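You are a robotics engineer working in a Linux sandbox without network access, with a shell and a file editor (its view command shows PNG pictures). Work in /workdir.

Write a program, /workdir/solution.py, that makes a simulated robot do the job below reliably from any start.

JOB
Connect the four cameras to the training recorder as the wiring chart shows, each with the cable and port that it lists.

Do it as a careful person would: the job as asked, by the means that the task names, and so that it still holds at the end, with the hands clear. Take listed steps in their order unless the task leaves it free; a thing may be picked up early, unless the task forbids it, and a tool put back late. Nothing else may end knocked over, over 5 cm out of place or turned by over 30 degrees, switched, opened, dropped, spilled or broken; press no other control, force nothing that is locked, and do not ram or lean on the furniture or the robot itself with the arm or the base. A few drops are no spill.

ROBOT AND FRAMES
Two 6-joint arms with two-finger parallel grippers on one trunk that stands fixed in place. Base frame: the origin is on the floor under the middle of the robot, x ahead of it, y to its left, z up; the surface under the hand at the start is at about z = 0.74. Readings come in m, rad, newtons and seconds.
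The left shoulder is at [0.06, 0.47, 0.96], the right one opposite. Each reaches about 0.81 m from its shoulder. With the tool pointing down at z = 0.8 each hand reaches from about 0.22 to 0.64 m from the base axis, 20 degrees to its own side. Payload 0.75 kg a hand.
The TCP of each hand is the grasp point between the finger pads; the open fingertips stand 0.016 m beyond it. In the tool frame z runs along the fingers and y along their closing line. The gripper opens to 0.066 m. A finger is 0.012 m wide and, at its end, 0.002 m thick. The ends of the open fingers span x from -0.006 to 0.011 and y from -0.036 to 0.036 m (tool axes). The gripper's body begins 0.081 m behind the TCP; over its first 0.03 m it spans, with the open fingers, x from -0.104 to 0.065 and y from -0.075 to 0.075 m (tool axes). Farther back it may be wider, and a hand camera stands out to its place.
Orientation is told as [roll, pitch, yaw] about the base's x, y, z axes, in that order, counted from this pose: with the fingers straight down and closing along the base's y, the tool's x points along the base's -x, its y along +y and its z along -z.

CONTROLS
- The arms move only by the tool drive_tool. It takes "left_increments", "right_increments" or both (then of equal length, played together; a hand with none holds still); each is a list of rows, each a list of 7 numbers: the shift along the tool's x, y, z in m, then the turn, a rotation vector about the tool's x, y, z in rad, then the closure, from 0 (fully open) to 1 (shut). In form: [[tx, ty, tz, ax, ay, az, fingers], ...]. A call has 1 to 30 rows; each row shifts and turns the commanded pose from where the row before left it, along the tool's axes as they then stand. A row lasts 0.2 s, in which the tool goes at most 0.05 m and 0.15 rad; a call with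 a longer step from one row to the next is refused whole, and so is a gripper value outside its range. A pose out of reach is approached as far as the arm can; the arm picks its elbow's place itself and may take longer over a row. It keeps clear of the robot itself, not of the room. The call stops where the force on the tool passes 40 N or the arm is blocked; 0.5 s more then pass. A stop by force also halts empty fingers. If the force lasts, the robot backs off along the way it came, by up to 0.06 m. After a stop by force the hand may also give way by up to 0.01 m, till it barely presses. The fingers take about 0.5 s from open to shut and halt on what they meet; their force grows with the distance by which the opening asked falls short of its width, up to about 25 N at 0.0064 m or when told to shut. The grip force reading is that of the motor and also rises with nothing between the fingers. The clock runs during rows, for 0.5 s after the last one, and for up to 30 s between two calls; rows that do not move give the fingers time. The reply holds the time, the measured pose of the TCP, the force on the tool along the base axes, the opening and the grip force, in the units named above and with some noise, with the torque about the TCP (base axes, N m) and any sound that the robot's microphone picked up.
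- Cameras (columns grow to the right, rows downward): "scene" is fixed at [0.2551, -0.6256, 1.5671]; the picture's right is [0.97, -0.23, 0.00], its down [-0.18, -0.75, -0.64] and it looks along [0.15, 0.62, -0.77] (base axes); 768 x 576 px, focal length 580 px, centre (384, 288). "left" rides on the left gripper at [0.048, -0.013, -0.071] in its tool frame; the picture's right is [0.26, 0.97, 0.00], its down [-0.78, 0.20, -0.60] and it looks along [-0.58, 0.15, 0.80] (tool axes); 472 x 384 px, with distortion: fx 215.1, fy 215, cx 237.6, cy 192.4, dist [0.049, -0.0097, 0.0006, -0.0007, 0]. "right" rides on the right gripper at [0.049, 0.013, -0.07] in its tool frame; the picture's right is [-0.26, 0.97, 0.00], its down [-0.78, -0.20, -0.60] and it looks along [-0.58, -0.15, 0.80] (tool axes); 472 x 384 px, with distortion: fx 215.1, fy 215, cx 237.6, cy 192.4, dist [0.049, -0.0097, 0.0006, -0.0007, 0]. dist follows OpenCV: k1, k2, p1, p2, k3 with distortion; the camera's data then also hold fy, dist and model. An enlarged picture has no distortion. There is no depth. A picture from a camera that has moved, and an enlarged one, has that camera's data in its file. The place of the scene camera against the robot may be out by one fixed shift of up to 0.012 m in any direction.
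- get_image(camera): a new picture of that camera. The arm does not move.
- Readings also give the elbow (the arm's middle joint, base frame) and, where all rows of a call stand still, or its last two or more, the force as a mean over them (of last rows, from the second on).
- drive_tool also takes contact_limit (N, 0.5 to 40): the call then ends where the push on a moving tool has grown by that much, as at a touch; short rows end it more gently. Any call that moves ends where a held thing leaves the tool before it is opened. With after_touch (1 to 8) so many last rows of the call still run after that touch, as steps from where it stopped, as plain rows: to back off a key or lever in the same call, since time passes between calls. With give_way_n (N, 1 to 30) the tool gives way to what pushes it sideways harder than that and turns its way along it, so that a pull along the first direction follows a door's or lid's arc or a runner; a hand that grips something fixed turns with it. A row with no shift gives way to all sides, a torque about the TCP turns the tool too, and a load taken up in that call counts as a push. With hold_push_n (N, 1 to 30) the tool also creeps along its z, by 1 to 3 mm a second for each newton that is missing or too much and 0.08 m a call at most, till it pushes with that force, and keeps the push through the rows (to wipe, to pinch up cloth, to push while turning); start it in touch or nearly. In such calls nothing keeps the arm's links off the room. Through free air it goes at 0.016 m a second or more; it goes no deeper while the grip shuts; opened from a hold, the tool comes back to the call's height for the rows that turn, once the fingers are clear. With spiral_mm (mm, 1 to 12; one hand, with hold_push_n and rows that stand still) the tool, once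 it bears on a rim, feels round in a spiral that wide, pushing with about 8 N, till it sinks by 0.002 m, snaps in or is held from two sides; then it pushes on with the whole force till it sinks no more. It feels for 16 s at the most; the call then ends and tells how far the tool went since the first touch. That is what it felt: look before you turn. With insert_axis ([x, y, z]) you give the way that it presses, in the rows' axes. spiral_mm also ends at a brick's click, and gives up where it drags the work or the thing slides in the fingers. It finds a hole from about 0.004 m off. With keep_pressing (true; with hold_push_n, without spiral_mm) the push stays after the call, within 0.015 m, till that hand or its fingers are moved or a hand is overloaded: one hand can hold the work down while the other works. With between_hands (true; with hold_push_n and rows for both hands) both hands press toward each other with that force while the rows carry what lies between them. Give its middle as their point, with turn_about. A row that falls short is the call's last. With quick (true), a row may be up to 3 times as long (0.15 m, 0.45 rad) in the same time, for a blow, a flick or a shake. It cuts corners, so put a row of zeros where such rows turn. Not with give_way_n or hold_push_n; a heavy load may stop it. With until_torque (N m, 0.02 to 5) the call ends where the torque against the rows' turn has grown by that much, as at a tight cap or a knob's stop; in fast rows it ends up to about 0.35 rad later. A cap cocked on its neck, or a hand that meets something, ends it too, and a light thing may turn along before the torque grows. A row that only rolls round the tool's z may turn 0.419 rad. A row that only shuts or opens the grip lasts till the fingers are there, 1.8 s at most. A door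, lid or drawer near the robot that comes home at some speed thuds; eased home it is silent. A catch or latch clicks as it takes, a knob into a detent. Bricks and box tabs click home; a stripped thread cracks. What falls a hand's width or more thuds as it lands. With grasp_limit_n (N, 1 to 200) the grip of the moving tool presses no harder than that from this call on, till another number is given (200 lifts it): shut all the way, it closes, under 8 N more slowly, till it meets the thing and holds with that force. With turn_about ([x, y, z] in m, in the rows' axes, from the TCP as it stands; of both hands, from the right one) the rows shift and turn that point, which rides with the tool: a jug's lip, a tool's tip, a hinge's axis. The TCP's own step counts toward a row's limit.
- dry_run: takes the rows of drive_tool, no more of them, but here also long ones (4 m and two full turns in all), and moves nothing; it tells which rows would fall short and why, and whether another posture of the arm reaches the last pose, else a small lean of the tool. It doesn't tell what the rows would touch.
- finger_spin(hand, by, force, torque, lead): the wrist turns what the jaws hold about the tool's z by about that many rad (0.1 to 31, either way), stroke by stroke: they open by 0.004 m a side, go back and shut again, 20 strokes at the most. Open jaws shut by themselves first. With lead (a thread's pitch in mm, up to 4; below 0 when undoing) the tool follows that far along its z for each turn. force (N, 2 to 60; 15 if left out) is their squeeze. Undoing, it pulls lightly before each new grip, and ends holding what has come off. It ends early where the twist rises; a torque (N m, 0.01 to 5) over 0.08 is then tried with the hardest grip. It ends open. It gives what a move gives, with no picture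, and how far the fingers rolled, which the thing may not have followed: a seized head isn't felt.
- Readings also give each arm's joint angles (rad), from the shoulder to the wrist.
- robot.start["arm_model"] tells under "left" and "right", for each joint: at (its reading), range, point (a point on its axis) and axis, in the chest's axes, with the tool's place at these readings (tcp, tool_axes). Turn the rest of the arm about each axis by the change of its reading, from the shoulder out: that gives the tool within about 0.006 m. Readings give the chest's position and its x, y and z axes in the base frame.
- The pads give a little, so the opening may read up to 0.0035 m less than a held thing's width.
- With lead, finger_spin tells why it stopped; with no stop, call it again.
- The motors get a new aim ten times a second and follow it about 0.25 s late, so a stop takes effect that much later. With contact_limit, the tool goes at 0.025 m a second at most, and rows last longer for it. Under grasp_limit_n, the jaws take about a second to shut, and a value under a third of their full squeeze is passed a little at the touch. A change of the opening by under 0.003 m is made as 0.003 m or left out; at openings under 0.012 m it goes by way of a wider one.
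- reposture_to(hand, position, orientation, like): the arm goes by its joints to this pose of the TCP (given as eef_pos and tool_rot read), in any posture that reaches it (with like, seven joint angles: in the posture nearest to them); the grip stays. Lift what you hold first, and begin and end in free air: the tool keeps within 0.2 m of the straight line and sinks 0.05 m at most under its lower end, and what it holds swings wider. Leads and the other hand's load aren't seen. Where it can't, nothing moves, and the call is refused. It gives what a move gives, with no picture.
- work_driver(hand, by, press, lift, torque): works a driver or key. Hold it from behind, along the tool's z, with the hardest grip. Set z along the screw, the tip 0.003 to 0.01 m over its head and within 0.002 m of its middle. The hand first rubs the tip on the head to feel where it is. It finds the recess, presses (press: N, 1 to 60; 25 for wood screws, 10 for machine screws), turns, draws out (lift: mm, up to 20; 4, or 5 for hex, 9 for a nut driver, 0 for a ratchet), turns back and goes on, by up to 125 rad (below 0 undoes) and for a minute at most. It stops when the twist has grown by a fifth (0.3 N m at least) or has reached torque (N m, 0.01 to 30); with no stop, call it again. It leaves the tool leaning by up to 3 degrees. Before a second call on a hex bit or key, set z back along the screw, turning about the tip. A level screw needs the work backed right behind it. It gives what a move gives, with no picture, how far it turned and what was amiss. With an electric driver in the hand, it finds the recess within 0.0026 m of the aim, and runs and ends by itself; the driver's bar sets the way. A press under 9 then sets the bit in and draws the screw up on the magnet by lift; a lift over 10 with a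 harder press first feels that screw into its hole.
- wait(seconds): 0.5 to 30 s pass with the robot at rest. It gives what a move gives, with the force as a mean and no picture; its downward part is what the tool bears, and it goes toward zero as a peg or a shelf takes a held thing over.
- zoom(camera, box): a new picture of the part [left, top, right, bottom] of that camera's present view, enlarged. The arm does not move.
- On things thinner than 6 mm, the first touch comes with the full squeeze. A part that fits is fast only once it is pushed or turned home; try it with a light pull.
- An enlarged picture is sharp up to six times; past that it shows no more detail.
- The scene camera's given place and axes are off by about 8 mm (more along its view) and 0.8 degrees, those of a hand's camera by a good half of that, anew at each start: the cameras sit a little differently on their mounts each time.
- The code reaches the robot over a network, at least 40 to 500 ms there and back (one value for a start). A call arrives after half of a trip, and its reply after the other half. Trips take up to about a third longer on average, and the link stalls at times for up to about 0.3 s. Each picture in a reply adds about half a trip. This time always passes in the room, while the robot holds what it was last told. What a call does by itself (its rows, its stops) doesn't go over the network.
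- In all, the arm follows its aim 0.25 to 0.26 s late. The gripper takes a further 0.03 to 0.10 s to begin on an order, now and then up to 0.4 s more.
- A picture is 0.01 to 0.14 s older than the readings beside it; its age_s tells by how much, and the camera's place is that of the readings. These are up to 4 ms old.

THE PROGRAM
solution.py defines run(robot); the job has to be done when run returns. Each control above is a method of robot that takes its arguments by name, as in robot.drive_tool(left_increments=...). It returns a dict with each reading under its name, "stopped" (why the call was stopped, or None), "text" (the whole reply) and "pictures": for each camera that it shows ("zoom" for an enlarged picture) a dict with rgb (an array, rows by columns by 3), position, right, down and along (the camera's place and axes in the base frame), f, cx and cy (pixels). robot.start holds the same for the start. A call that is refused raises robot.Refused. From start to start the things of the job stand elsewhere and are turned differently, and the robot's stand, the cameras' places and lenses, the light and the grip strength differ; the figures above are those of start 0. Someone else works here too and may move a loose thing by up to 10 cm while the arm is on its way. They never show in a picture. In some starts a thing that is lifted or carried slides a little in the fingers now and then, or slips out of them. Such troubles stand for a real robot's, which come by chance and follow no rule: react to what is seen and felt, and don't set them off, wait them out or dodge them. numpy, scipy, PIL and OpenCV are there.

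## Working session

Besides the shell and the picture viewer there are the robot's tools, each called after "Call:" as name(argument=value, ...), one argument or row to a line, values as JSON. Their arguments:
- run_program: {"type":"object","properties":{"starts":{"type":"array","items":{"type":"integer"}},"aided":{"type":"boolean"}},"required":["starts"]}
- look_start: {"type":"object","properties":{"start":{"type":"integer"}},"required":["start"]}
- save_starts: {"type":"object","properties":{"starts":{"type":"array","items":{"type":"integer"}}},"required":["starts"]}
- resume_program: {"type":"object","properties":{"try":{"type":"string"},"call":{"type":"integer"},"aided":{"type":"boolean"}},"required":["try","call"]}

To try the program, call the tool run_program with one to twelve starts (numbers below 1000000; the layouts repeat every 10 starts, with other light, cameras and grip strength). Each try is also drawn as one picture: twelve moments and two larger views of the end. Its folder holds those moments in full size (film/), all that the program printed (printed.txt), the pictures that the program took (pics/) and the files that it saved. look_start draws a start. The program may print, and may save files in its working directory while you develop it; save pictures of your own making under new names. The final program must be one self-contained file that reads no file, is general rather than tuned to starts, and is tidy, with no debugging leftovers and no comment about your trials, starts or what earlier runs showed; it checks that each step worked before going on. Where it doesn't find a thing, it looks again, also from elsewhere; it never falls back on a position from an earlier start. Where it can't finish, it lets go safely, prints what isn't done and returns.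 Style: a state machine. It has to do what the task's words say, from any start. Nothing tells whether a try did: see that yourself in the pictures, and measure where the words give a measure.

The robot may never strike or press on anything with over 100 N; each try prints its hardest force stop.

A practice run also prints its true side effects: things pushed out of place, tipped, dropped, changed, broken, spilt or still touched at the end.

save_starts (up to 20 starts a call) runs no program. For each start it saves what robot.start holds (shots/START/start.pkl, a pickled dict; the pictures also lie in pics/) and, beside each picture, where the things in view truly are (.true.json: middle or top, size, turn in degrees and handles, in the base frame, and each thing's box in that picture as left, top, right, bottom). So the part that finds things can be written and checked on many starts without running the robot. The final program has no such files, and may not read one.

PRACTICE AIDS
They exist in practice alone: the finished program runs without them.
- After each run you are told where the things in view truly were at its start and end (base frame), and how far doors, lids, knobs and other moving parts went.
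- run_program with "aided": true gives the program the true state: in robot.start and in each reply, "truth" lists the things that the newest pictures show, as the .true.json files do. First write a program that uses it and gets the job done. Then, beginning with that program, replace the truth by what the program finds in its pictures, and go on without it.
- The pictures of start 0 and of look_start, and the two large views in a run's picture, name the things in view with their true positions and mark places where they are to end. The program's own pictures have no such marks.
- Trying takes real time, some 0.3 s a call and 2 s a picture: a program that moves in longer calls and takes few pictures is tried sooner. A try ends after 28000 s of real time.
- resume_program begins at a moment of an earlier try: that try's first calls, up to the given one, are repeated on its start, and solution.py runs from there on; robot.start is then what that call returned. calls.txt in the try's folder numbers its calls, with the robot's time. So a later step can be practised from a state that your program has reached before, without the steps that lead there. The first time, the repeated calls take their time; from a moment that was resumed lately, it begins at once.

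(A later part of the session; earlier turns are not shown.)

```bash
cd /workdir; cat src/60_job.py | head -420
```

```text
# ---------------------------------------------------------------- the job

CABLE_COUNT = 4
MOST_PICKS = 60
CARRY_Z = TABLE_Z + 0.085
LOOKOUTS = ((0.49, 0.3), (0.49, 0.04), (0.49, -0.3), (0.49, -0.1), (0.52, 0.2), (0.53, 0.37),
            (0.52, -0.2), (0.53, -0.37), (0.55, 0.01))
WAGGING = (0.02, 0.045, 0, -0.045, -0.02, 0.02, 0.045, 0, -0.045, 0)


class Job:
    """The state machine: each state is a method that returns the next one, or None at the end."""

    def __init__(self, robot):
        readings = dict(robot.start)
        self.hands = [Hand(robot, side, readings) for side in ('left', 'right')]
        self.hand = self.hands[0]
        self.cables, self.sockets, self.sights, self.views = [], [], [], []
        self.lookouts = list(LOOKOUTS)
        self.pick = self.held = self.target = None
        self.picks_left, self.tries_left, self.face_depth = MOST_PICKS, 0, 0.0

    def run(self):
        state = self.calibrate
        while state:
            checkpoint(self, state)  #D
            state = state()

    # ------------------------------------------------------------ helpers

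    def park(self, hand):
        return hand.go(tool_pose([0.27, 0.4 * hand.sign, 1.08]))

    def use(self, hand):
        if hand is not self.hand:
            self.park(self.hand)
        self.hand = hand
        return hand

    def plan(self, sightings, sockets=None):
        return [pick for sighting in sightings
                for pick in plan_picks(sighting, sockets or sighting.cable.open_sockets, self.hands, self.views)]

    def note_sockets(self, view, seen, shift, angle):
        """Add what a picture shows of the sockets, to within so much (m, rad), to what is known."""
        for socket, pose in seen.items():
            socket.pose = socket.pose or pose
            self.sights.append(Sight(self.hand, view, socket, pose, shift, angle))
        if seen:
            reconcile(self.hands, self.sights)
        for hand in self.hands:
            hand.obstacles = [STAND] + [box for socket in self.sockets if socket.pose for box in socket.boxes]

    @property
    def tip(self):
        """The held plug's tip in the socket's frame: depth, aside and up, in mm."""
        return (self.target.inverse @ self.hand.pose @ self.held)(NOSE_TIP) / MM

    def aimed(self, depth, aside, up):
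        """The tool's pose that puts the tip there."""
        return at_socket(self.target, self.held, depth * MM, aside * MM, up * MM)

    def push(self, poses, inward, upward=0.0):
        """Follow the poses with the tip pushing (N); False if the arm was stopped."""
        return self.hand.follow(poses, self.target.R @ [inward, 0, upward], self.held(NOSE_TIP), 0) is not None

    def shove(self, way, limit, done):
        """Wag the plug inward (way 1) or outward (-1) until done(), with more force, up to limit(), where it stalls."""
        force = 5
        for _ in range(20):
            if done() or force > limit():
                break
            depth, aside, up = self.tip
            self.push([self.aimed(depth + way * 0.45 * (k + 1), aside, up) @ Pose(R=turn(Z * wag * 0.6))
                       for k, wag in enumerate(WAGGING[:5] + (0,))], way * force)
            dbg('shove', way * force, np.round(self.tip, 1), np.round(self.target.step_to(self.hand.pose @ self.held)[3:] / DEG, 1), self.hand.readings[self.hand.side + '_ft_force'])  #D
            force += 1 if way * (self.tip[0] - depth) > 1.6 else 4
        self.hand.relax()
        return done()

    def well_held(self):
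        """Whether the fingers hold the boot squarely by its sides, so that it can be plugged in."""
        offset = self.pick.grip.held.step_to(self.held)
        return (abs(self.hand.width - BOOT_WIDTH + MM) < 1.3 * MM and abs(offset[3]) < 5 * DEG and offset[2] > -4 * MM
                and insertion_cost(self.hand, self.pick.socket, self.held) < np.inf)

    def fit_held(self, view, least_share, wide=False):
        """Measure how the plug sits between the fingers; True if it shows there."""
        model = plug_model(self.pick.cable, view.near_finger)
        starts = [np.zeros(6)]
        if wide:
            starts += [np.r_[x, 0, 0, 0, pitch, 0] for x in (-5 * MM, 0, 5 * MM) for pitch in (-0.25, 0, 0.25, 0.5)]
            starts += [np.r_[0, 0, 0, roll, 0, 0] for roll in (-0.75, -0.4, 0.4, 0.75)]
        fit = max((fit_edges(view, model, view.tool @ self.held.nudged(start), [3 * MM] * 3 + [0.08, 0.15, 0.08],
                             (14, 10, 7, 5, 3, 2, 2)) for start in starts), key=lambda fit: fit.count)
        dbg('held', fit.count, round(fit.share, 2), fmt(self.pick.grip.held.inverse @ view.tool.inverse @ fit.pose), 'w', self.hand.width)  #D
        shot(view, 'held', fit.pose)  #D
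        if fit.share < 0.7 and not wide:
            return self.fit_held(view, least_share, True)
        if fit.share < least_share or fit.count < 40:
            return False
        self.held = view.tool.inverse @ fit.pose
        return True

    def fit_lying(self, shift, span):
        """Measure the plug below the hand; the picture, or None if it does not show."""
        pick = self.pick
        view = self.hand.look(pick.plug(BOOT_MIDDLE), 2.8)
        fit = fit_plug(view, pick.cable, pick.plug, shift, span)
        dbg('lying', fit.count, round(fit.share, 2), fmt(fit.pose))  #D
        shot(view, 'lying', fit.pose)  #D
        if fit.share < 0.35:
            return None
        pick.roll = roll_of(fit.pose)
        on_edge = -rolled(pick.roll)(BOOT)[:, 2].min() - BOOT_HEIGHT / 2
        flat = level(fit.pose(BOOT_MIDDLE) - Z * on_edge, fit.pose.heading) @ Pose(-BOOT_MIDDLE)
        pick.plug = flat @ pitched(np.clip(-fit.pose.R[2, 0], -0.3, 0.3))
        if not can_take(self.hand, pick.plug, pick.grip):
            pick.plug = flat
        return view

    # ------------------------------------------------------------ getting to know the place

    def calibrate(self):
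        self.park(self.hands[1])
        for hand in self.hands:
            self.use(hand).open_to(FULL_OPENING)
            for x, y, z in ((0.33, 0.12, 0.93), (0.3, 0.25, 0.88), (0.33, 0.04, 0.88), (0.3, 0.4, 0.9)):
                if hand.go(tool_pose([x, y * hand.sign, z], 0, -12 * DEG)) and hand.calibrate():
                    break
            dbg('calibrated', hand.side, hand.offset * 1e3, hand.white)  #D
        return self.read_chart

    def read_chart(self):
        """Both hands look at the chart; its level bars also tell how each is twisted."""
        rows = []
        for hand in self.hands[::-1]:
            self.use(hand)
            for y, z in ((0, 0.995), (0, 0.95), (0, 1.05), (0.1, 1.0), (-0.1, 1.0), (0, 0.9), (0, 1.12)):
                if not hand.go(hand.vantage(np.array([0.7, y, z]), 0.48, 88 * DEG)):
                    continue
                seen, slants = chart_rows(hand.look(np.array([0.7, y, z - 0.04]), 1.5))
                rows += [row for row in seen if all(abs(wrap(row[1] - known[1])) > 10 * DEG for known in rows)]
                dbg('chart', hand.side, np.array([row[1] for row in seen]) / DEG, np.array(slants) / DEG)  #D
                if len(slants) > 1:
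                    tool, J = hand.chain.forward(hand.joints)
                    hand.bias[5] -= np.median(slants) * (J[3:, 5] @ tool.R[:, 2])
                    if len(rows) >= CABLE_COUNT:
                        break
        self.cables = [Cable(row, [other[1] for other in rows]) for row in rows]
        self.sockets = [socket for cable in self.cables for socket in cable.sockets]
        return self.find_devices if len(rows) > 1 else self.finish

    def find_devices(self):
        """Look along the bench until every socket has shown."""
        while self.lookouts and not all(socket.pose for socket in self.sockets):
            point = np.array([*self.lookouts.pop(0), SOCKET_Z + 0.01])
            hand = self.use(self.hands[int(point[1] < 0)])
            if not hand.go(hand.vantage(point, 0.34, 57 * DEG)):
                continue
            for aside in (Y * 0.08, -Y * 0.08):
                view = hand.look(point + aside, 2.4)
                faces = [Pose(point + aside + X * depth) for depth in (-0.05, 0, 0.05)]
                seen = identify_sockets(view, self.sockets, faces, (0.16, 0.05))
                dbg('far', point[1], [socket.name for socket in seen])  #D
                self.note_sockets(view, seen, 12 * MM, 4 * DEG)
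        return self.measure_sockets

    def measure_sockets(self):
        """Each hand looks closely, from two sides, at the cameras' sockets and the recorder's ports on its side."""
        wanted = [socket for socket in self.sockets if socket.pose and not socket.measured]
        for hand in self.hands[::-1]:
            looked = set()
            for socket in sorted(wanted, key=lambda s: -s.pose.t[1] * hand.sign):
                for wish in (20, -20) if socket.pose.t[1] * hand.sign > -0.1 else ():
                    for pose in islice(hand.close_vantages(socket.pose.t, wish * hand.sign), 0, 9, 3):
                        if (socket, wish) in looked or not self.use(hand).go(pose):
                            continue
                        view = hand.look(socket.pose(Z * (-0.008 if socket.framed else 0.012)), 2.3)
                        seen = identify_sockets(view, self.sockets, [socket.pose], (0.06, 0.035))
                        dbg('near', hand.side, [(s.name, fmt(p)) for s, p in seen.items()])  #D
                        self.note_sockets(view, seen, 0.7 * MM, 0.6 * DEG)
                        for other in seen:
                            other.measured = True
                            looked.add((other, wish))
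        dbg('sockets', [(s.name, fmt(s.pose)) for s in self.sockets if s.pose])  #D
        for socket in self.sockets:
            socket.pose = socket.pose if socket.measured else None
        self.sights = [sight for sight in self.sights if sight.socket.measured]
        return self.find_devices if self.lookouts and not all(s.measured for s in self.sockets) else self.survey

    # ------------------------------------------------------------ fetching a plug

    def survey(self):
        """Look over the bench and choose the next plug."""
        cables = [cable for cable in self.cables if cable.open_sockets]
        if self.hand.readings['time_s'] > globals().get('TIME_CAP', 1400): return self.finish  #D
        if not cables or self.picks_left <= 0:
            return self.inspect
        self.picks_left -= 1
        middle = np.mean([socket.pose.t[0] for socket in self.sockets if socket.pose]) - 0.17
        wanted, own = [cable for cable in cables if cable.begun] or cables, self.hand.sign
        self.views, picks = [], []
        for x, y in ((0, 0.11), (0, -0.11), (-0.1, 0), (0.08, 0), (0, 0.34), (-0.1, 0.25), (0, 0.55),
                     (0, -0.34), (-0.1, -0.25), (0, -0.55)):
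            point = np.array([middle + x, y * own, TABLE_Z])
            hand = self.use(self.hands[int(point[1] < 0)] if abs(y) > 0.2 else self.hand)
            lean = np.arctan2(max(0.08 - point[1] * hand.sign, -0.02), 0.4)
            hand.open_to(FULL_OPENING, 0)
            if not hand.go(hand.vantage(point - Y * hand.sign * 0.05, 0.42, 10 * DEG, 0, lean + 7 * DEG)):
                continue
            self.views.append(hand.look(point + X * 0.03, 2.0))
            sightings = [plug for cable in cables for plug in loose_plugs(self.views, cable)]
            dbg('survey', hand.side, x, y * own, [(s.cable.name, round(s.doubt, 1), *np.round(s.pose.t[:2], 3), round(s.pose.heading / DEG)) for s in sightings])  #D
            shot(self.views[-1], 'survey', *[s.pose for s in sightings])  #D
            picks += self.plan(sightings)
            if len(self.views) > 1 and any(pick.cable in wanted and pick.doubt < 4 for pick in picks):
                break
        else:
            picks += self.plan([end for cable in wanted for view in self.views for end in hidden_ends(view, cable)])
            dbg('hidden', sorted({(p.cable.name, *np.round(p.origin[:2], 2)) for p in picks}))  #D
        if not picks:
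            self.picks_left -= 10
            return self.inspect
        self.pick = min(picks, key=lambda pick: pick.cost)
        self.tries_left = 3
        return self.tug if self.pick.tail else self.approach

    def approach(self):
        """Hover over the plug, and plan again from the closer view."""
        pick, hand = self.pick, self.use(self.pick.hand)
        say('pick', pick.socket.name, hand.side, pick.grip.name, 'direct' if pick.direct else f'relay{pick.tail}', np.round(pick.plug.t[:2], 3), round(pick.plug.heading / DEG), round(pick.cost, 1))  #D
        hand.open_to(FULL_OPENING, 0)
        if not hand.go(pick.hover):
            return self.let_go
        view = hand.look(pick.plug(BOOT_MIDDLE), 1.7)
        self.views.append(view)
        sightings = sorted(loose_plugs(self.views, pick.cable), key=lambda s: np.linalg.norm(s.pose.t - pick.plug.t))[:1]
        shot(view, 'hover', *[s.pose for s in sightings])  #D
        for sighting in sightings:
            fit = fit_plug(view, pick.cable, sighting.pose, 3 * MM, 0)
            sighting.roll = roll_of(fit.pose) * (fit.share > 0.6)
            dbg('hover', round(sighting.doubt, 1), round(fit.share, 2), 'roll', round(sighting.roll / DEG))  #D
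        picks = self.plan(sightings, [pick.socket])
        if not picks:
            pick.tail = None
            return self.let_go
        self.pick = min(picks, key=lambda other: other.cost + 1.5 * (other.hand is not hand))
        self.tries_left -= 1
        shift, angle = pick.hover.distance(self.pick.hover)
        if self.pick.tail:
            return self.tug
        if self.pick.hand is not hand or ((angle > 0.7 or shift > 0.08) and self.tries_left > 0):
            return self.approach if self.tries_left >= 0 else self.let_go
        return self.grasp

    def tug(self):
        """Pinch the cable behind a plug that cannot be taken itself, and draw the plug out along it.
        The pinch is so light that a cable that is fast somewhere slides through it."""
        pick, hand = self.pick, self.use(self.pick.hand)
        say('tug', pick.socket.name, hand.side, pick.tail, pick.grip.name, np.round(pick.plug.t[:2], 3), fmt(pick.spot), round(pick.cost, 1))  #D
        spot, grip = pick.spot @ Pose(BOOT_MIDDLE), Pose(-BOOT_MIDDLE) @ pick.grip.placed(0.02)
        for height, reach in ((0.05, 0.015), (0.018, 0.007)):
            hand.open_to(0.02 if height < 0.03 else FULL_OPENING, 0)
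            if not hand.go((spot @ grip).shifted(Z * height)):
                return self.let_go
            view = hand.look(spot.t, 2.4)
            spot = find_cable(view, pick.cable, spot, reach)
            shot(view, 'tug', *[spot @ Pose(-BOOT_MIDDLE)] if spot else [])  #D
            if spot is None:
                return self.let_go
        tool = spot @ grip
        hand.place(tool.shifted(Z * 0.011), 1.5 * MM, 2)
        hand.place(tool.shifted(-Z * 2 * MM), 2 * MM, 2)
        hand.pinch(3)
        dbg('tug width', hand.width, hand.readings[hand.side + '_grip_force'], np.round(hand.pose.step_to(tool) * 1e3, 1))  #D
        if not 1.5 * MM < hand.width < 9 * MM:
            return self.let_go
        pick.cable.begun = True
        self.held = tool.inverse @ spot @ Pose(X * pick.tail * 0.01 - CONE_END)
        way = [tool.shifted(Z * 0.008 - spot.R[:, 0] * back) for back in np.arange(0, 0.081, 0.01)]
        hand.move(list(takewhile(hand.can, way)) or way[:1])
        pick.plug = level((hand.pose @ self.held).t, spot.heading)
        return self.lay_down

    def grasp(self):
        """Come down on the plug in steps, measuring it anew, and pinch it."""
        pick, hand, grip = self.pick, self.hand, self.pick.grip
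        dbg('grasp', pick.socket.name, grip.name, pick.direct, fmt(pick.plug))  #D
        if not hand.go(backed(pick.plug @ grip.tool, 0.045)):
            return self.let_go
        view = self.fit_lying(0.015, 12)
        if view is None:
            return self.let_go
        covered, opening, back = grip.fitted(view, other_things(view, pick.cable, pick.plug), pick.plug)
        tool = grip.placed(opening, back)
        dbg('opening', opening, back, covered)  #D
        hand.open_to(opening, 0)
        if not hand.glide((pick.plug @ tool).shifted(Z * 0.014)) or self.fit_lying(5 * MM, 4) is None:
            return self.let_go
        hand.place((pick.plug @ tool).shifted(Z * 0.011), 1.5 * MM, 2)
        hand.place(pick.plug @ tool, 1.5 * MM, 2)
        dbg('down', np.round(hand.pose.step_to(pick.plug @ tool) * 1e3, 1))  #D
        if hand.pose.distance(pick.plug @ tool)[0] > 4 * MM:
            hand.relax()
            hand.open_to(grip.span + 2 * MM)
            hand.place(pick.plug @ tool, 1.5 * MM, 2)
            hand.relax()
            dbg('down again', np.round(hand.pose.step_to(pick.plug @ tool) * 1e3, 1))  #D
        hand.pinch()
        self.held = grip.held @ Pose(X * back) @ rolled(np.round((pick.roll - grip.roll) / (90 * DEG)) * 90 * DEG)
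        return self.lift

    def lift(self):
        """Raise the plug, out from under the stand first, and see how it is held."""
        hand = self.hand
        dbg('width', hand.width)  #D
        if hand.width < 7 * MM:
            return self.let_go
        self.pick.cable.begun = True
        out = X * max(0, STAND_X + 0.03 - (hand.pose @ self.held)(NOSE_TIP)[0])
        hand.move([hand.pose.shifted(out * share + Z * up) for share, up in ((0.5, 0.006), (1, 0.012), (1, 0.025))])
        seen = self.fit_held(hand.look((hand.pose @ self.held)(-X * 8 * MM), 4), 0.45)
        self.tries_left = 4
        return self.carry if seen and self.pick.direct and self.well_held() else self.lay_down

    def lay_down(self):
        """Put the plug where it is easier to take, for this hand or the other, and as upright as the hand can."""
        hand = self.hand
        roll = 0 if self.pick.tail else self.pick.grip.held.step_to(self.held)[3]
        mended = np.clip(roll, -35 * DEG, 35 * DEG)
        held = self.held @ rolled(mended - roll)
        place = resting_place(self.pick, held, self.hands, self.views)
        self.pick.cable.laid.append(place.t)
        say('lay down', 'back' if place is self.pick.plug else '', fmt(place))  #D
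        tool = (place @ held.inverse).shifted(Z * (MM + 8 * MM * abs(mended)))
        if hand.go(tool.shifted(Z * 0.02), CARRY_Z - 0.02):
            hand.glide(tool, 6 * MM)
        return self.let_go

    def give_up(self):
        """This hand does not get the plug in as it holds it now."""
        say('give up')  #D
        self.pick.socket.setbacks[self.hand.side] += 1
        return self.lay_down

    def let_go(self):
        """Leave the plug; a way that has left it where it was will not be the first choice again."""
        hand = self.hand
        say('let go')  #D
        self.pick.cable.tried.append((self.pick.origin, self.pick.tail))
        if hand.width < 0.022:
            hand.open_to(0.018)
            hand.open_to(0.024)
        hand.glide(hand.pose.shifted(Z * 0.02))
        hand.glide(backed(hand.pose, 0.03), 0.02)
        return self.survey

    # ------------------------------------------------------------ plugging in

    def carry(self):
        hand = self.hand
        self.target = self.pick.socket.pose
        if hand.go(at_socket(self.target, self.held, -0.04, 0, 0.01), CARRY_Z):
            return self.align
        return self.give_up

    def align(self):
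        """Close in on the socket, low and a little to its side so that the camera sees both it and the plug."""
        hand, socket = self.hand, self.pick.socket
        self.tries_left -= 1
        for gap, aside in ((26, 6), (11, 4)):
            if not hand.glide(self.aimed(-gap, -aside * hand.sign, -3)):
                return self.give_up
            view = hand.look(((hand.pose @ self.held).t + self.target.t) / 2, 3.4)
            if hand.width < 7 * MM:
                return self.let_go
            if gap > 20 and not (self.fit_held(view, 0.6) and self.well_held()):
                return self.give_up
            plug = view.tool @ self.held
            hidden = view.fingers | grow(view.mask(plug(NOSE), plug(BOOT)) | view.coloured & (view.saturation > 0.3), 3)
            places = match_sockets(view, self.target, socket.framed, hidden, [(gap / 2 + 2) * MM] * 2)
            fit = fit_edges(view, socket_model(socket.framed, hidden), places[0][1],
                            [8 * MM] * 3 + [0.015] * 3, (6, 4, 3, 2)) if places else Fit(self.target)
            dbg('socket', places and round(places[0][0], 2), fit.count, round(fit.share, 2), fmt(fit.pose), 'tip', np.round((fit.pose.inverse @ plug)(NOSE_TIP) * 1e3, 1))  #D
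            shot(view, 'align', plug, socket=fit.pose)  #D
            if fit.share > 0.6:
                self.note_sockets(view, {socket: fit.pose}, 0.4 * MM, 10 * DEG)
                self.target = Pose(self.sights[-1].pose.t, socket.pose.R)
            elif gap > 20:
                return self.align if self.tries_left > 0 else self.give_up
        return self.enter

    def enter(self):
        """Touch the face just above the socket, and wag the tip down over it until it slips in."""
        hand = self.hand
        hand.heard, self.face_depth = '', 0.0
        hand.move([self.aimed(-8, 0, 6.5), self.aimed(-5.5, 0, 5.5), self.aimed(-3, 0, 4.5)])
        trace = [self.tip]  #D
        if hand.follow([self.aimed(-0.5, 0, 4), self.aimed(1.2, 0, 3.5)], rest=0) is None:
            return self.withdraw
        trace += [self.tip]  #D
        self.push([self.aimed(1.2, 0, 3.5)], 2.5)
        trace += [self.tip]  #D
        self.face_depth = np.clip(self.tip[0], -1.5, 2.8)
        for goal in (-0.3, -0.3, -1.3, 1.2):
            depth, aside, up = self.tip
            if depth > self.face_depth + (1.8 if up < 2.5 else 4):
                break
            self.push([self.aimed(self.face_depth + 1.2 * share, aside * (1 - share), up + (goal - up) * share)
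                       @ Pose(R=turn(Z * wag)) for share, wag in zip(np.linspace(0.1, 1, 10), WAGGING)],
                      2.5, np.clip(goal - up, -0.5, 0.5))
            trace += [self.tip]  #D
        dbg('enter', *np.round(trace, 1))  #D
        return self.seat

    def seat(self):
        """Push straight on until the latch is heard; hard only where the plug is well in."""
```

```bash
cd /workdir; sed -n 420,480p src/60_job.py; cat src/30_vision.py
```

```text
        """Push straight on until the latch is heard; hard only where the plug is well in."""
        home = self.shove(1, lambda: np.clip(3 * (self.tip[0] - self.face_depth), 8, 30) * (self.tip[0] < 24),
                          lambda: 'snap' in self.hand.heard or 'click' in self.hand.heard)
        if home:
            depth, aside, up = self.tip
            self.push([self.aimed(depth + step, aside, up) for step in (1, 2)], 8)
            dbg('pressed', np.round(self.tip, 1))  #D
            self.hand.relax()
        return self.release if home else self.withdraw

    def withdraw(self):
        """Draw the plug back for another try."""
        hand = self.hand
        say('not home', np.round(self.tip, 1))  #D
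        shot(hand.look(self.target.t, 4), 'stuck', hand.pose @ self.held, socket=self.target)  #D
        if not self.shove(-1, lambda: 30, lambda: self.tip[0] < self.face_depth + 2):
            self.tries_left -= 1
            return self.seat if self.tries_left > 0 else self.let_go
        hand.follow(hand.pose.line_to(self.aimed(-12, *self.tip[1:]), 4 * MM, 0.1))
        return self.align if self.tries_left > 0 else self.give_up

    def release(self):
        hand, socket = self.hand, self.pick.socket
        say('home', socket.name, np.round(self.tip, 1), 'face', round(self.face_depth, 1))  #D
        socket.filled, socket.cable.laid = True, []
        hand.open_to(0.024)
        hand.follow(hand.pose.line_to(backed(hand.pose, 0.03), 0.01, 0.1) + [backed(hand.pose, 0.05), backed(hand.pose, 0.07)])
        return self.survey

    # ------------------------------------------------------------ ending

    def inspect(self):
        """See that every plug is still in its socket."""
        unchecked = [socket for socket in self.sockets if socket.filled]
        for socket in sorted(unchecked, key=lambda s: -s.pose.t[1] * self.hand.sign):
            hand = self.hands[int(socket.pose.t[1] < 0)]
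            for pose in islice(hand.close_vantages(socket.pose.t), 0, 12, 3):
                if socket in unchecked and self.use(hand).go(pose):
                    hand.open_to(FULL_OPENING)
                    view = hand.look(socket.pose(BOOT_MIDDLE), 2.0)
                    shot(view, 'inspect', socket.pose)  #D
                    unchecked = [other for other in unchecked if not shows_plug(view, other)]
        for socket in unchecked:
            say('unplugged', socket.name)  #D
            socket.filled = False
        return self.survey if any(cable.open_sockets for cable in self.cables) and self.picks_left > 0 else self.finish

    def finish(self):
        for hand in self.hands:
            self.park(hand)
        if len(self.cables) < CABLE_COUNT:
            print(f'Not done: only {len(self.cables)} rows of the chart could be read.')
        for socket in self.sockets:
            if not socket.filled:
                print(f'Not done: {socket.name} is not connected.')


def run(robot):
    Job(robot).run()
# ---------------------------------------------------------------- pictures

def chroma(rgb):
    """Colour as a complex number whose angle is the hue."""
    red, green, blue = np.moveaxis(rgb, -1, 0)
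    return (red - (green + blue) / 2) + 0.866j * (green - blue)


class View:
    """An enlarged (so undistorted) picture with its camera's pose."""

    def __init__(self, picture, white=np.ones(3)):
        axes = orthonormal(np.c_[picture['right'], picture['down'], picture['along']])
        self.camera = Pose(picture['position'], axes)
        self.f = picture['f']
        self.centre = np.array([picture['cx'], picture['cy']]) - 0.5
        self.rgb = picture['rgb'].astype(np.float32) / np.float32(white)
        self.grey = self.rgb.mean(2)
        self.size = np.array(self.grey.shape[::-1])
        self.chroma = chroma(self.rgb)
        self.saturation = np.abs(self.chroma) / (self.rgb.max(2) + 20)
        self.coloured = self.saturation > 0.2
        self.fingers = np.zeros(self.grey.shape, bool)
        self.near_finger = self.fingers

    def project(self, points):
        local = self.camera.inverse(points)
        return local[..., :2] / np.maximum(local[..., 2:], 1e-3) * self.f + self.centre

    def ray(self, pixels):
        flat = (np.asarray(pixels, float) - self.centre) / self.f
        return np.concatenate([flat, np.ones(flat.shape[:-1] + (1,))], -1) @ self.camera.R.T

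    def hit(self, pixels, point, normal):
        """Where the pixels' rays meet a plane."""
        rays = self.ray(pixels)
        return self.camera.t + rays * ((point - self.camera.t) @ normal / (rays @ normal))[..., None]

    def scale(self, point):
        """Pixels to a metre at that point."""
        return self.f / max(self.camera.inverse(point)[2], 0.01)

    def inside(self, pixels, margin=3):
        return ((pixels >= margin) & (pixels <= self.size - 1 - margin)).all(-1)

    def mask(self, *solids):
        """The outline of convex solids, each given by its corners."""
        image = np.zeros(self.grey.shape, np.uint8)
        for corners in solids:
            pixels = np.clip(self.project(corners), -4000, 4000)
            cv2.fillConvexPoly(image, cv2.convexHull(np.int32(np.round(pixels))), 1)
        return image > 0

    def read(self, image, pixels, outside=0.0):
        pixels = np.float32(pixels)
        return map_coordinates(np.asarray(image, np.float32), [pixels[..., 1], pixels[..., 0]], order=1, cval=outside)


def grow(mask, pixels):
    size = 2 * max(1, int(round(pixels))) + 1
    return cv2.dilate(np.uint8(mask), cv2.getStructuringElement(cv2.MORPH_ELLIPSE, (size, size))) > 0


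class Edges:
    """Model points where an image should rise along the given picture directions.
    A double edge rises twice, at twin pixels before and after the point."""

    def __init__(self, points, normals, image, least, twin=0.0, either_way=False):
        self.points, self.normals, self.image, self.least = points, normals, image, least
        self.twin, self.either_way = np.broadcast_to(twin, len(points)), either_way

    def search(self, view, pose, reach):
        """The pixels where the edges really are, and which of them were found."""
        pixels, normals = view.project(pose(self.points)), self.normals
        steps = np.arange(-reach - 3, reach + 3.01, 0.5)
        along = normals[:, None, ::-1] * [-1, 1]

        def slope(shift):
            line = pixels[:, None] + normals[:, None] * (steps + shift[:, None])[..., None]
            line = np.clip(line, 1, view.size - 2)
            profile = np.mean([view.read(self.image, line + k * along) for k in (-1, 0, 1)], 0)
            rise = 2 * gaussian_filter1d(profile, 1.8, axis=1, order=1)
            return np.abs(rise) if self.either_way else np.maximum(rise, 0)

        rise = slope(self.twin)
        if self.twin.any():
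            rise = (np.sqrt(rise) + np.sqrt(slope(-self.twin))) ** 2 / 4
        peak = (rise >= np.roll(rise, 1, 1)) & (rise >= np.roll(rise, -1, 1)) & (np.abs(steps) <= reach)
        score = np.where(peak, np.sqrt(rise) * np.exp(-0.4 * (steps / reach) ** 2), 0)
        rows, best = np.arange(len(pixels)), np.clip(score.argmax(1), 1, len(steps) - 2)
        before, top, after = (rise[rows, best + k] for k in (-1, 0, 1))
        offset = steps[best] + 0.25 * np.clip((after - before) / np.maximum(2 * top - before - after, 1e-6), -1, 1)
        return pixels + normals * offset[:, None], peak[rows, best] & (top > self.least)


def straight_edges(view, pose, lines, hidden, spacing=4.0):
    """Points and picture normals along lines given as (start, end, outward direction)."""
    points, tangents, outward = [], [], []
    for start, end, out in lines:
        length = np.linalg.norm(np.diff(view.project(pose([start, end])), axis=0))
        for share in np.linspace(0.12, 0.88, int(np.clip(length / spacing, 3, 30))):
            points.append(start + (end - start) * share)
            tangents.append(unit(end - start))
            outward.append(out)
    points = np.array(points)
    pixels = view.project(pose(points))
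    normals = unit(view.project(pose(points + np.array(tangents) * MM)) - pixels)[:, ::-1] * [-1, 1]
    across = ((view.project(pose(points + np.array(outward) * MM)) - pixels) * normals).sum(1)
    seen = view.inside(pixels) & (view.read(hidden, pixels, 1) < 0.5)
    return points[seen], (normals * np.sign(across)[:, None])[seen], np.abs(across)[seen] / MM


class Fit:
    """A model's pose as fitted to a picture: how many edge points agree, and what share."""

    def __init__(self, pose, count=0, share=0.0):
        self.pose, self.count, self.share = pose, count, share


def fit_edges(view, model, pose, spread, reaches, prior=None):
    """Move the pose until the edges that model(view, pose) gives lie on the picture's.
    spread holds how far (m, rad; own axes) the truth is likely to be from the prior."""
    prior, stiffness, fit = prior or pose, np.diag(1 / np.square(spread)), Fit(pose)
    for reach in reaches:
        groups = [edges for edges in model(view, pose) if len(edges.points)]
        if not groups:
            return Fit(pose)
        targets, found = map(np.concatenate, zip(*(g.search(view, pose, reach) for g in groups)))
        points = np.concatenate([g.points for g in groups])[found]
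        normals, targets = np.concatenate([g.normals for g in groups])[found], targets[found]
        if len(points) < 6:
            return Fit(pose)
        for width in (reach / 1.5, reach / 2.5, reach / 3, reach / 3):
            seen = view.camera.inverse @ pose
            local = seen(points)
            miss = ((targets - local[:, :2] / local[:, 2:] * view.f - view.centre) * normals).sum(1)
            pull = np.c_[normals, -(normals * local[:, :2]).sum(1) / local[:, 2]] * view.f / local[:, 2:] @ seen.R
            J = np.c_[pull, np.cross(points, pull)]
            weights = 1 / (1 + (miss / width) ** 2) ** 2 / max(1.0, width) ** 2
            pose = pose.nudged(np.linalg.solve(J.T * weights @ J + stiffness,
                                               J.T * weights @ miss + stiffness @ pose.step_to(prior)))
        count = int((np.abs(miss) < 1.2).sum())
        fit = Fit(pose, count, count / len(found))
    return fit
```

```bash
cd /workdir; cat src/40_models.py
```

```text
# ---------------------------------------------------------------- the fingers as seen

TIP_FRONT, TIP_BACK, TIP_Z = -2 * MM, 8 * MM, 16 * MM


def finger_corners(side, width, length):
    """A finger's wedge (tool frame): inner front, inner back, outer back and outer
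    front corner at its end, then the same that far up."""
    end = np.array([[TIP_FRONT, 0, TIP_Z], [TIP_BACK, 0, TIP_Z],
                    [TIP_BACK, 1.8 * MM, TIP_Z], [TIP_FRONT, 1.8 * MM, TIP_Z]])
    flare = np.array([[-0.331, 0.091, -1], [0.209, 0.091, -1], [0.209, 0.431, -1], [-0.331, 0.431, -1]])
    return (np.vstack([end, end + flare * length]) + Y * width / 2) * [1, side, 1]


def finger_model(width):
    def model(view, tool):
        lines = []
        for side in (1, -1):
            c = finger_corners(side, width, 22 * MM)
            lines += [(c[0], c[4], -X - side * Y), (c[0], c[1], Z - side * Y), (c[2], c[6], X + side * Y)]
        points, normals, _ = straight_edges(view, tool, lines, np.zeros_like(view.fingers))
        return [Edges(points, normals, 80 * np.log(view.grey + 10), 5)]
    return model


# ---------------------------------------------------------------- plugs

# A plug's frame lies where its boot meets its clear nose: x to the nose, z to the latch.
BOOT_LENGTH, BOOT_WIDTH, BOOT_HEIGHT = 23.3 * MM, 13.85 * MM, 11 * MM
NOSE_LENGTH, CONE_LENGTH = 13.5 * MM, 10 * MM
CONE_END, BOOT_MIDDLE, NOSE_TIP = -X * (BOOT_LENGTH + CONE_LENGTH), -X * BOOT_LENGTH / 2, X * NOSE_LENGTH
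LYING_Z = TABLE_Z + BOOT_HEIGHT / 2
VIVID = 0.27


def plug_solids():
    """Corner points of the boot, the cone behind it, the nose and a stub of cable."""
    signs = np.array([[a, b, c] for a in (1, -1) for b in (1, -1) for c in (1, -1)])
    arc = np.linspace(0, np.pi / 2, 5)
    octant = np.array([[np.cos(e) * np.cos(a), np.cos(e) * np.sin(a), np.sin(e)] for e in arc for a in arc])
    corner = np.array([BOOT_LENGTH, BOOT_WIDTH, BOOT_HEIGHT]) / 2 + (octant - 1) * 2 * MM
    boot = (corner[None] * signs[:, None]).reshape(-1, 3) - X * BOOT_LENGTH / 2
    nose = np.vstack([np.c_[np.full(4, x), signs[:4, 1:] * (np.array([5.87, 4.03]) - cut) * MM]
                      for x, cut in ((0, 0), (NOSE_LENGTH - 0.9 * MM, 0), (NOSE_LENGTH, 0.9))])
    circle = np.linspace(0, 2 * np.pi, 24, endpoint=False)

    def round_part(*rings):
        return np.vstack([np.c_[np.full(24, x), r * np.cos(circle), r * np.sin(circle)] for x, r in rings])

    end = -BOOT_LENGTH - CONE_LENGTH
    return (boot, round_part((-BOOT_LENGTH, 4.78 * MM), (end, 3.4 * MM)), nose,
            round_part((end, 2.7 * MM), (end - 6 * MM, 2.7 * MM)))


BOOT, CONE, NOSE, STUB = plug_solids()
FEELER, BENDS = lattice(np.arange(-24, 0, 2), [-1.5, 0, 1.5], [0]) * MM, np.arange(-40, 41, 4) * DEG
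FEELERS = np.array([FEELER @ turn(Z * bend).T for bend in BENDS])


def pitched(angle):
    """A plug's turn about the middle of its boot, nose down."""
    return Pose(BOOT_MIDDLE, turn(Y * angle)) @ Pose(-BOOT_MIDDLE)


def rolled(angle):
    """A plug's turn about its own length."""
    return Pose(R=turn(X * angle))


def roll_of(plug):
    """How far a plug is rolled from lying flat."""
    return wrap(2 * np.arctan2(plug.R[2, 1], plug.R[2, 2])) / 2


def silhouette(view, pose, solid, spacing=3.5):
    """Points around a convex solid's outline, with their outward picture normals."""
    pixels = view.project(pose(solid))
    first = cv2.convexHull(np.float32(pixels), clockwise=False, returnPoints=False)[:, 0]
    second = np.roll(first, -1)
    sides = pixels[second] - pixels[first]
    lengths = np.linalg.norm(sides, axis=1) + 1e-9
    starts = np.r_[0, np.cumsum(lengths)]
    marks = np.arange(0, starts[-1], max(spacing, starts[-1] / 200))
    k = np.searchsorted(starts, marks, 'right') - 1
    share = ((marks - starts[k]) / lengths[k])[:, None]
    return solid[first[k]] * (1 - share) + solid[second[k]] * share, unit(sides[k])[:, ::-1] * [1, -1]


def plug_model(cable, hidden, with_nose=True):
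    def model(view, pose):
        tint = -np.real(view.chroma * np.exp(-1j * cable.hue))
        boot, cone, nose, stub = (view.mask(pose(solid)) for solid in (BOOT, CONE, NOSE, STUB))
        from_behind = pose.inverse(view.camera.t)[0] < 0
        parts = [(BOOT, cone if from_behind else cone | nose, tint, 4), (CONE, boot | stub, tint, 4)]
        if with_nose:
            parts.append((NOSE, boot | view.fingers, view.grey, 2.5))
        groups = []
        for solid, others, image, least in parts:
            points, normals = silhouette(view, pose, solid)
            pixels = view.project(pose(points))
            seen = view.inside(pixels) & (view.read(grow(others | hidden, 2), pixels, 1) < 0.5)
            groups.append(Edges(points[seen], normals[seen], image, least, either_way=solid is NOSE))
        return groups
    return model


def plug_evidence(view, cable):
    """1 where the cable's colour shows, -1 where it does not, less where something may hide it."""
    evidence = np.where(cable.pixels(view), 1.0, np.where(view.coloured, -0.3, -1.0))
    return np.float32(np.where(view.fingers, 0, evidence))


def match_plug(view, evidence, pose, shift):
    """Slide the plug's outline over the evidence by up to shift (m): the best score
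    (1 is perfect) and the pose there."""
    scale = view.scale(pose.t)
    shrink = min(1.0, 1500 / scale)
    solids = [view.project(pose(solid)) * shrink for solid in (BOOT, CONE, STUB, NOSE)]
    rim, slide = max(2, int(3 * MM * scale * shrink)), int(shift * scale * shrink) + 1
    corner = np.floor(np.vstack(solids).min(0)) - rim
    size = np.int32(np.vstack(solids).max(0) - corner) + rim + 2
    if size.max() > 400:
        return -1.0, pose
    masks = []
    for pixels in solids:
        masks.append(np.zeros(size[::-1], np.uint8))
        cv2.fillConvexPoly(masks[-1], cv2.convexHull(np.int32((pixels - corner) * 16)), 1, shift=4)
    boot, cone, stub, nose = (mask > 0 for mask in masks)
    body = boot | cone | stub
    if pose.inverse(view.camera.t)[0] > 0:
        body &= ~nose
    around = (grow(boot | cone, rim) | nose) & ~body & ~grow(stub, 1)
    template = np.float32(body / max(body.sum(), 1) - around / max(around.sum(), 1)) / 2
    warp = np.c_[np.eye(2) * shrink, slide - corner]
    window = cv2.warpAffine(evidence, warp, tuple(map(int, size + 2 * slide)))
    _, score, _, best = cv2.minMaxLoc(cv2.matchTemplate(window, template, cv2.TM_CCORR))
    return score, pose.shifted(view.camera.R[:, :2] @ (np.array(best) - slide) / (shrink * scale))


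def best_heading(view, evidence, middle, headings, shift):
    """The score and pose of the lying plug that best matches around a boot's middle."""
    score, pose = max((match_plug(view, evidence, level(middle, heading) @ Pose(X * BOOT_LENGTH / 2), shift)
                       for heading in headings), key=lambda match: match[0])
    return score, Pose(view.hit(view.project(pose.t), middle, Z), pose.R)


def trace_cable(view, evidence, plug, length):
    """Poses on the cable behind a lying plug, a centimetre apart and facing the way to the plug.
    The trace passes under other cables, and keeps off the way it has come."""
    poses, sure = [plug @ Pose(CONE_END)], 1
    while len(poses) <= min(length, sure + 4):
        points = poses[-1](FEELERS)
        found = view.read(evidence, view.project(points), -1)
        if len(poses) > 6:
            found = np.where(cKDTree([pose.t for pose in poses[:-4]]).query(points)[0] < 5 * MM, np.minimum(found, 0), found)
        scores = found.mean(1) - 0.2 * np.abs(BENDS)
        if scores.max() < -0.6:
            break
        poses.append(poses[-1] @ level([0, 0, 0], BENDS[scores.argmax()]) @ Pose(-X * 0.01))
        sure = len(poses) if scores.max() > 0.1 else sure
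    return poses[:sure]


def find_cable(view, cable, spot, reach):
    """The pose of a stretch of cable within reach to either side of a spot, or None."""
    evidence, stretch = plug_evidence(view, cable), (FEELER + X * 0.013) * [1, 1.5, 1]
    ways = [(spot @ level(Y * aside, bend), 10 * abs(aside) + 0.2 * abs(bend))
            for aside in np.arange(-reach, reach, 0.7 * MM) for bend in np.arange(-24, 25, 6) * DEG]
    score, way = max(((view.read(evidence, view.project(way(stretch)), -1).mean() - doubt, way)
                      for way, doubt in ways), key=lambda match: match[0])
    return way if score > 0.3 else None


def find_plugs(view, cable):
    """The lying plugs of a cable, as (score, pose)."""
    evidence = plug_evidence(view, cable)
    coloured = cv2.morphologyEx(np.uint8(evidence > 0), cv2.MORPH_CLOSE, np.ones((3, 3)))
    thickness = cv2.distanceTransform(coloured, cv2.DIST_L2, 5)
    peaks = np.argwhere((thickness > 2.5) & (thickness >= cv2.dilate(thickness, np.ones((7, 7)))))
    tried, plugs = [], []
    for row, column in sorted(peaks, key=lambda peak: -thickness[tuple(peak)]):
        middle = view.hit([column, row], Z * LYING_Z, Z)
        if not 4.2 * MM < thickness[row, column] / view.scale(middle) < 13 * MM or len(tried) > 9:
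            continue
        vivid = np.median(view.saturation[max(row - 3, 0):row + 4, max(column - 3, 0):column + 4]) > VIVID
        if vivid and all(np.linalg.norm(middle - other) > 13 * MM for other in tried):
            tried.append(middle)
            _, rough = best_heading(view, evidence, middle, np.arange(0, 360, 20) * DEG, 7 * MM)
            for heading in (rough.heading, rough.heading + np.pi):
                score, pose = best_heading(view, evidence, rough(BOOT_MIDDLE), heading + np.arange(-12, 13, 4) * DEG, 5 * MM)
                plugs.append((score - 0.04 * (5 - len(trace_cable(view, evidence, pose, 4))), pose))
    plugs.sort(key=lambda plug: -plug[0])
    return [(score, pose) for k, (score, pose) in enumerate(plugs) if score > 0.5
            and all(np.linalg.norm(pose(BOOT_MIDDLE) - other(BOOT_MIDDLE)) > 12 * MM for _, other in plugs[:k])]


def fit_plug(view, cable, rough, shift, span):
    """Measure a loose plug within shift (m) and span (degrees) of a rough pose. It may be rolled, or rest on cables."""
    evidence, model, best = plug_evidence(view, cable), plug_model(cable, view.fingers), Fit(rough)
    for rise, pitch in ((0, 0), (7, 0), (7, 0.25), (7, -0.25), (16, 0), (16, 0.3), (-7, 0)):
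        middle = view.hit(view.project(rough(BOOT_MIDDLE)), rough.t + Z * rise * MM, Z)
        score, pose = best_heading(view, evidence, middle, rough.heading + np.arange(-span, span + 1, 4) * DEG, shift)
        for roll in (0, 35, -35, 80) if score > 0.45 else ():
            fit = fit_edges(view, model, pose @ pitched(pitch) @ rolled(roll * DEG),
                            [0.01] * 3 + [0.2, 0.08, 0.2], (10, 7, 5, 3, 2, 2))
            best = fit if fit.count > 1.07 * best.count else best
        if best.share > 0.7:
            break
    return best


# ---------------------------------------------------------------- sockets

# A socket's frame lies in the middle of its mouth: x into it, z up.
HOLE, RIM, FRAME = np.array([12.9, 9.05]) * MM, 0.84 * MM, np.array([19.7, 18.15]) * MM
SOCKET_Z = TABLE_Z + 32 * MM


def rectangle(size, way=1):
    """The sides of a rectangle around a socket, as lines that face outward (way 1) or inward."""
    w, h = size / 2
    corners = np.array([[0, w, h], [0, -w, h], [0, -w, -h], [0, w, -h]])
    return [(corners[i], corners[(i + 1) % 4], way * out) for i, out in enumerate((Z, -Y, -Z, Y))]


def socket_model(framed, hidden):
    def model(view, pose):
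        points, normals, scale = straight_edges(view, pose, rectangle(HOLE + RIM), hidden)
        groups = [Edges(points, normals, view.grey, 2, twin=scale * RIM / 2)]
        if framed:
            points, normals, _ = straight_edges(view, pose, rectangle(FRAME, -1), hidden)
            groups.append(Edges(points, normals, view.grey, 4))
        return groups
    return model


def face_picture(view, pose, ys, zs, image=None, outside=0.0):
    """The face around a socket seen squarely; rows run down through zs, columns through ys."""
    y, z = np.meshgrid(ys, zs)
    pixels = view.project(pose(np.stack([0 * y, y, z], -1)))
    return view.read(view.grey if image is None else image, pixels, outside)


def masked_match(image, seen, template):
    """Normalised correlation over the seen pixels alone, and the share of the template that they cover."""
    def total(a, b):
        return cv2.matchTemplate(np.float32(a), np.float32(b), cv2.TM_CCORR).astype(float)

    image, ones = (image - image[seen].mean()) * seen if seen.any() else image * 0, np.ones_like(template)
    count = np.maximum(total(seen, ones), 1)
    a, b = total(image, ones), total(seen, template)
    spread = (total(image ** 2, ones) - a ** 2 / count + 4 * count) * (total(seen, template ** 2) - b ** 2 / count)
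    match = (total(image, template) - a * b / count) / np.sqrt(np.maximum(spread, 1e-3))
    return match, count / template.size


def match_sockets(view, pose, framed, hidden, reach, pitch=0.3 * MM):
    """Slide a socket's pattern over the face by up to reach (sideways, up and down):
    the places where it matches as (score, pose), the best first."""
    half = int(12 * MM / pitch)
    ys, zs = (np.arange(half + int(r / pitch), -half - int(r / pitch) - 1, -1) * pitch for r in reach)
    y, z = np.abs(np.meshgrid(*[np.arange(-half, half + 1) * pitch] * 2))

    def within(size):
        return (y < size[0] / 2) & (z < size[1] / 2)

    template = (within(FRAME) | (not framed)) - 0.5 * within(HOLE + 2 * RIM) - 0.5 * within(HOLE)
    match, cover = masked_match(face_picture(view, pose, ys, zs),
                                face_picture(view, pose, ys, zs, hidden, 1) < 0.01, template)
    score = np.float32(match * np.minimum(cover / 0.4, 1))
    peaks = np.argwhere((score > 0.55) & (score >= cv2.dilate(score, np.ones((half, half)))))
    places = [(score[r, c], pose @ Pose([0, ys[c + half], zs[r + half]])) for r, c in peaks]
    return sorted(places, key=lambda place: -place[0])


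# ---------------------------------------------------------------- writing

def lettering(ink, rows, columns):
    """The letters whose middles lie within those rows and columns of an ink picture, cut out and
    brought to a standard size; None if there are none or some may be hidden (not a number)."""
    unknown, zone = np.isnan(ink), np.s_[rows[0]:rows[1], columns[0]:columns[1]]
    if unknown[zone].mean() > 0.5:
        return None
    ground, peak = np.nanpercentile(ink[zone], [40, 98])
    if peak - ground < 25:
        return None
    ink = np.clip(np.nan_to_num((ink - ground) / (peak - ground)), 0, 1)
    _, labels, boxes, middles = cv2.connectedComponentsWithStats(np.uint8(ink > 0.5))
    height = rows[1] - rows[0]
    chosen = [k for k in range(1, len(boxes)) if boxes[k, 3] > 0.4 * height
              and rows[0] < middles[k, 1] < rows[1] and columns[0] < middles[k, 0] < columns[1]]
    if not chosen:
        return None
    letters = np.isin(labels, chosen)
    x, y, w, h = cv2.boundingRect(np.uint8(letters))
    surroundings = np.pad(unknown, ((1, 1), (h // 3, h // 3)))[y:y + h + 2, x:x + w + 2 * (h // 3)]
    if h > 1.5 * height or surroundings.any() or min(x, y, ink.shape[1] - x - w, ink.shape[0] - y - h) == 0:
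        return None
    cut = cv2.resize((ink * grow(letters, 1))[y:y + h, x:x + w], (64, 24), interpolation=cv2.INTER_AREA)
    cut = cv2.GaussianBlur(cut, (0, 0), 1.2).ravel()
    return unit(cut - cut.mean())


def socket_mark(view, pose, framed):
    """The number under a recorder's port, or the name over a camera's."""
    ys, zs = np.arange(120, -120, -1) * 0.4 * MM, (np.arange(40, -40, -1) * 0.4 + (-20 if framed else 25)) * MM
    face = face_picture(view, pose, ys, zs, np.where(view.fingers, np.nan, view.grey), np.nan)
    if framed:
        return lettering(face[14:], (6, 46), (95, 145))
    return lettering(255 - face, (15, 65), (15, 225))


def chart_rows(view):
    """The chart's rows as (camera's name, cable's hue, port's number), found by their coloured
    bars, and the angles by which those seem to slant."""
    wall, marks = Pose(view.camera.t + X * 0.4), np.arange(420, -420, -1) * MM
    channels = [face_picture(view, wall, marks, marks, np.where(view.fingers, np.nan, view.rgb[..., k]), np.nan)
                for k in range(3)]
    rgb = np.dstack(channels)
    colour = np.nan_to_num(np.ptp(rgb / np.nanmedian(rgb / rgb.mean(2, keepdims=True), (0, 1)), axis=2))
    strong = np.uint8(colour > 0.25 * (np.nan_to_num(rgb.max(2)) + 20))
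    rows, slants = [], []
    for outline in cv2.findContours(cv2.morphologyEx(strong, cv2.MORPH_CLOSE, np.ones((1, 21))),
                                    cv2.RETR_LIST, cv2.CHAIN_APPROX_SIMPLE)[0]:
        middle, (length, height), angle = cv2.minAreaRect(outline)
        if length < height:
            length, height, angle = height, length, angle - 90
        if length < 80 or not 3.5 < length / height < 10 or cv2.contourArea(outline) < 0.65 * length * height:
            continue
        slants.append(wrap(2 * angle * DEG) / 2)
        axes = turn(Z * slants[-1])[:2, :2] * [length / 160, height / 28]
        strip = cv2.warpAffine(rgb, np.c_[axes, middle - axes @ [220, 32]], (440, 64),
                               flags=cv2.INTER_LINEAR | cv2.WARP_INVERSE_MAP, borderValue=(np.nan,) * 3)
        paper = np.nanpercentile(strip[:, 305:330], 75, axis=(0, 1))
        ink = 255 - 255 * strip.max(2) / paper.max()
        name, number = lettering(ink[:, :138], (16, 48), (25, 135)), lettering(ink[:, 302:], (14, 50), (10, 90))
        if name is not None and number is not None:
            rows.append((name, np.angle(np.nanmean(chroma(strip[20:44, 145:295] / paper))), number))
    return rows, slants
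```

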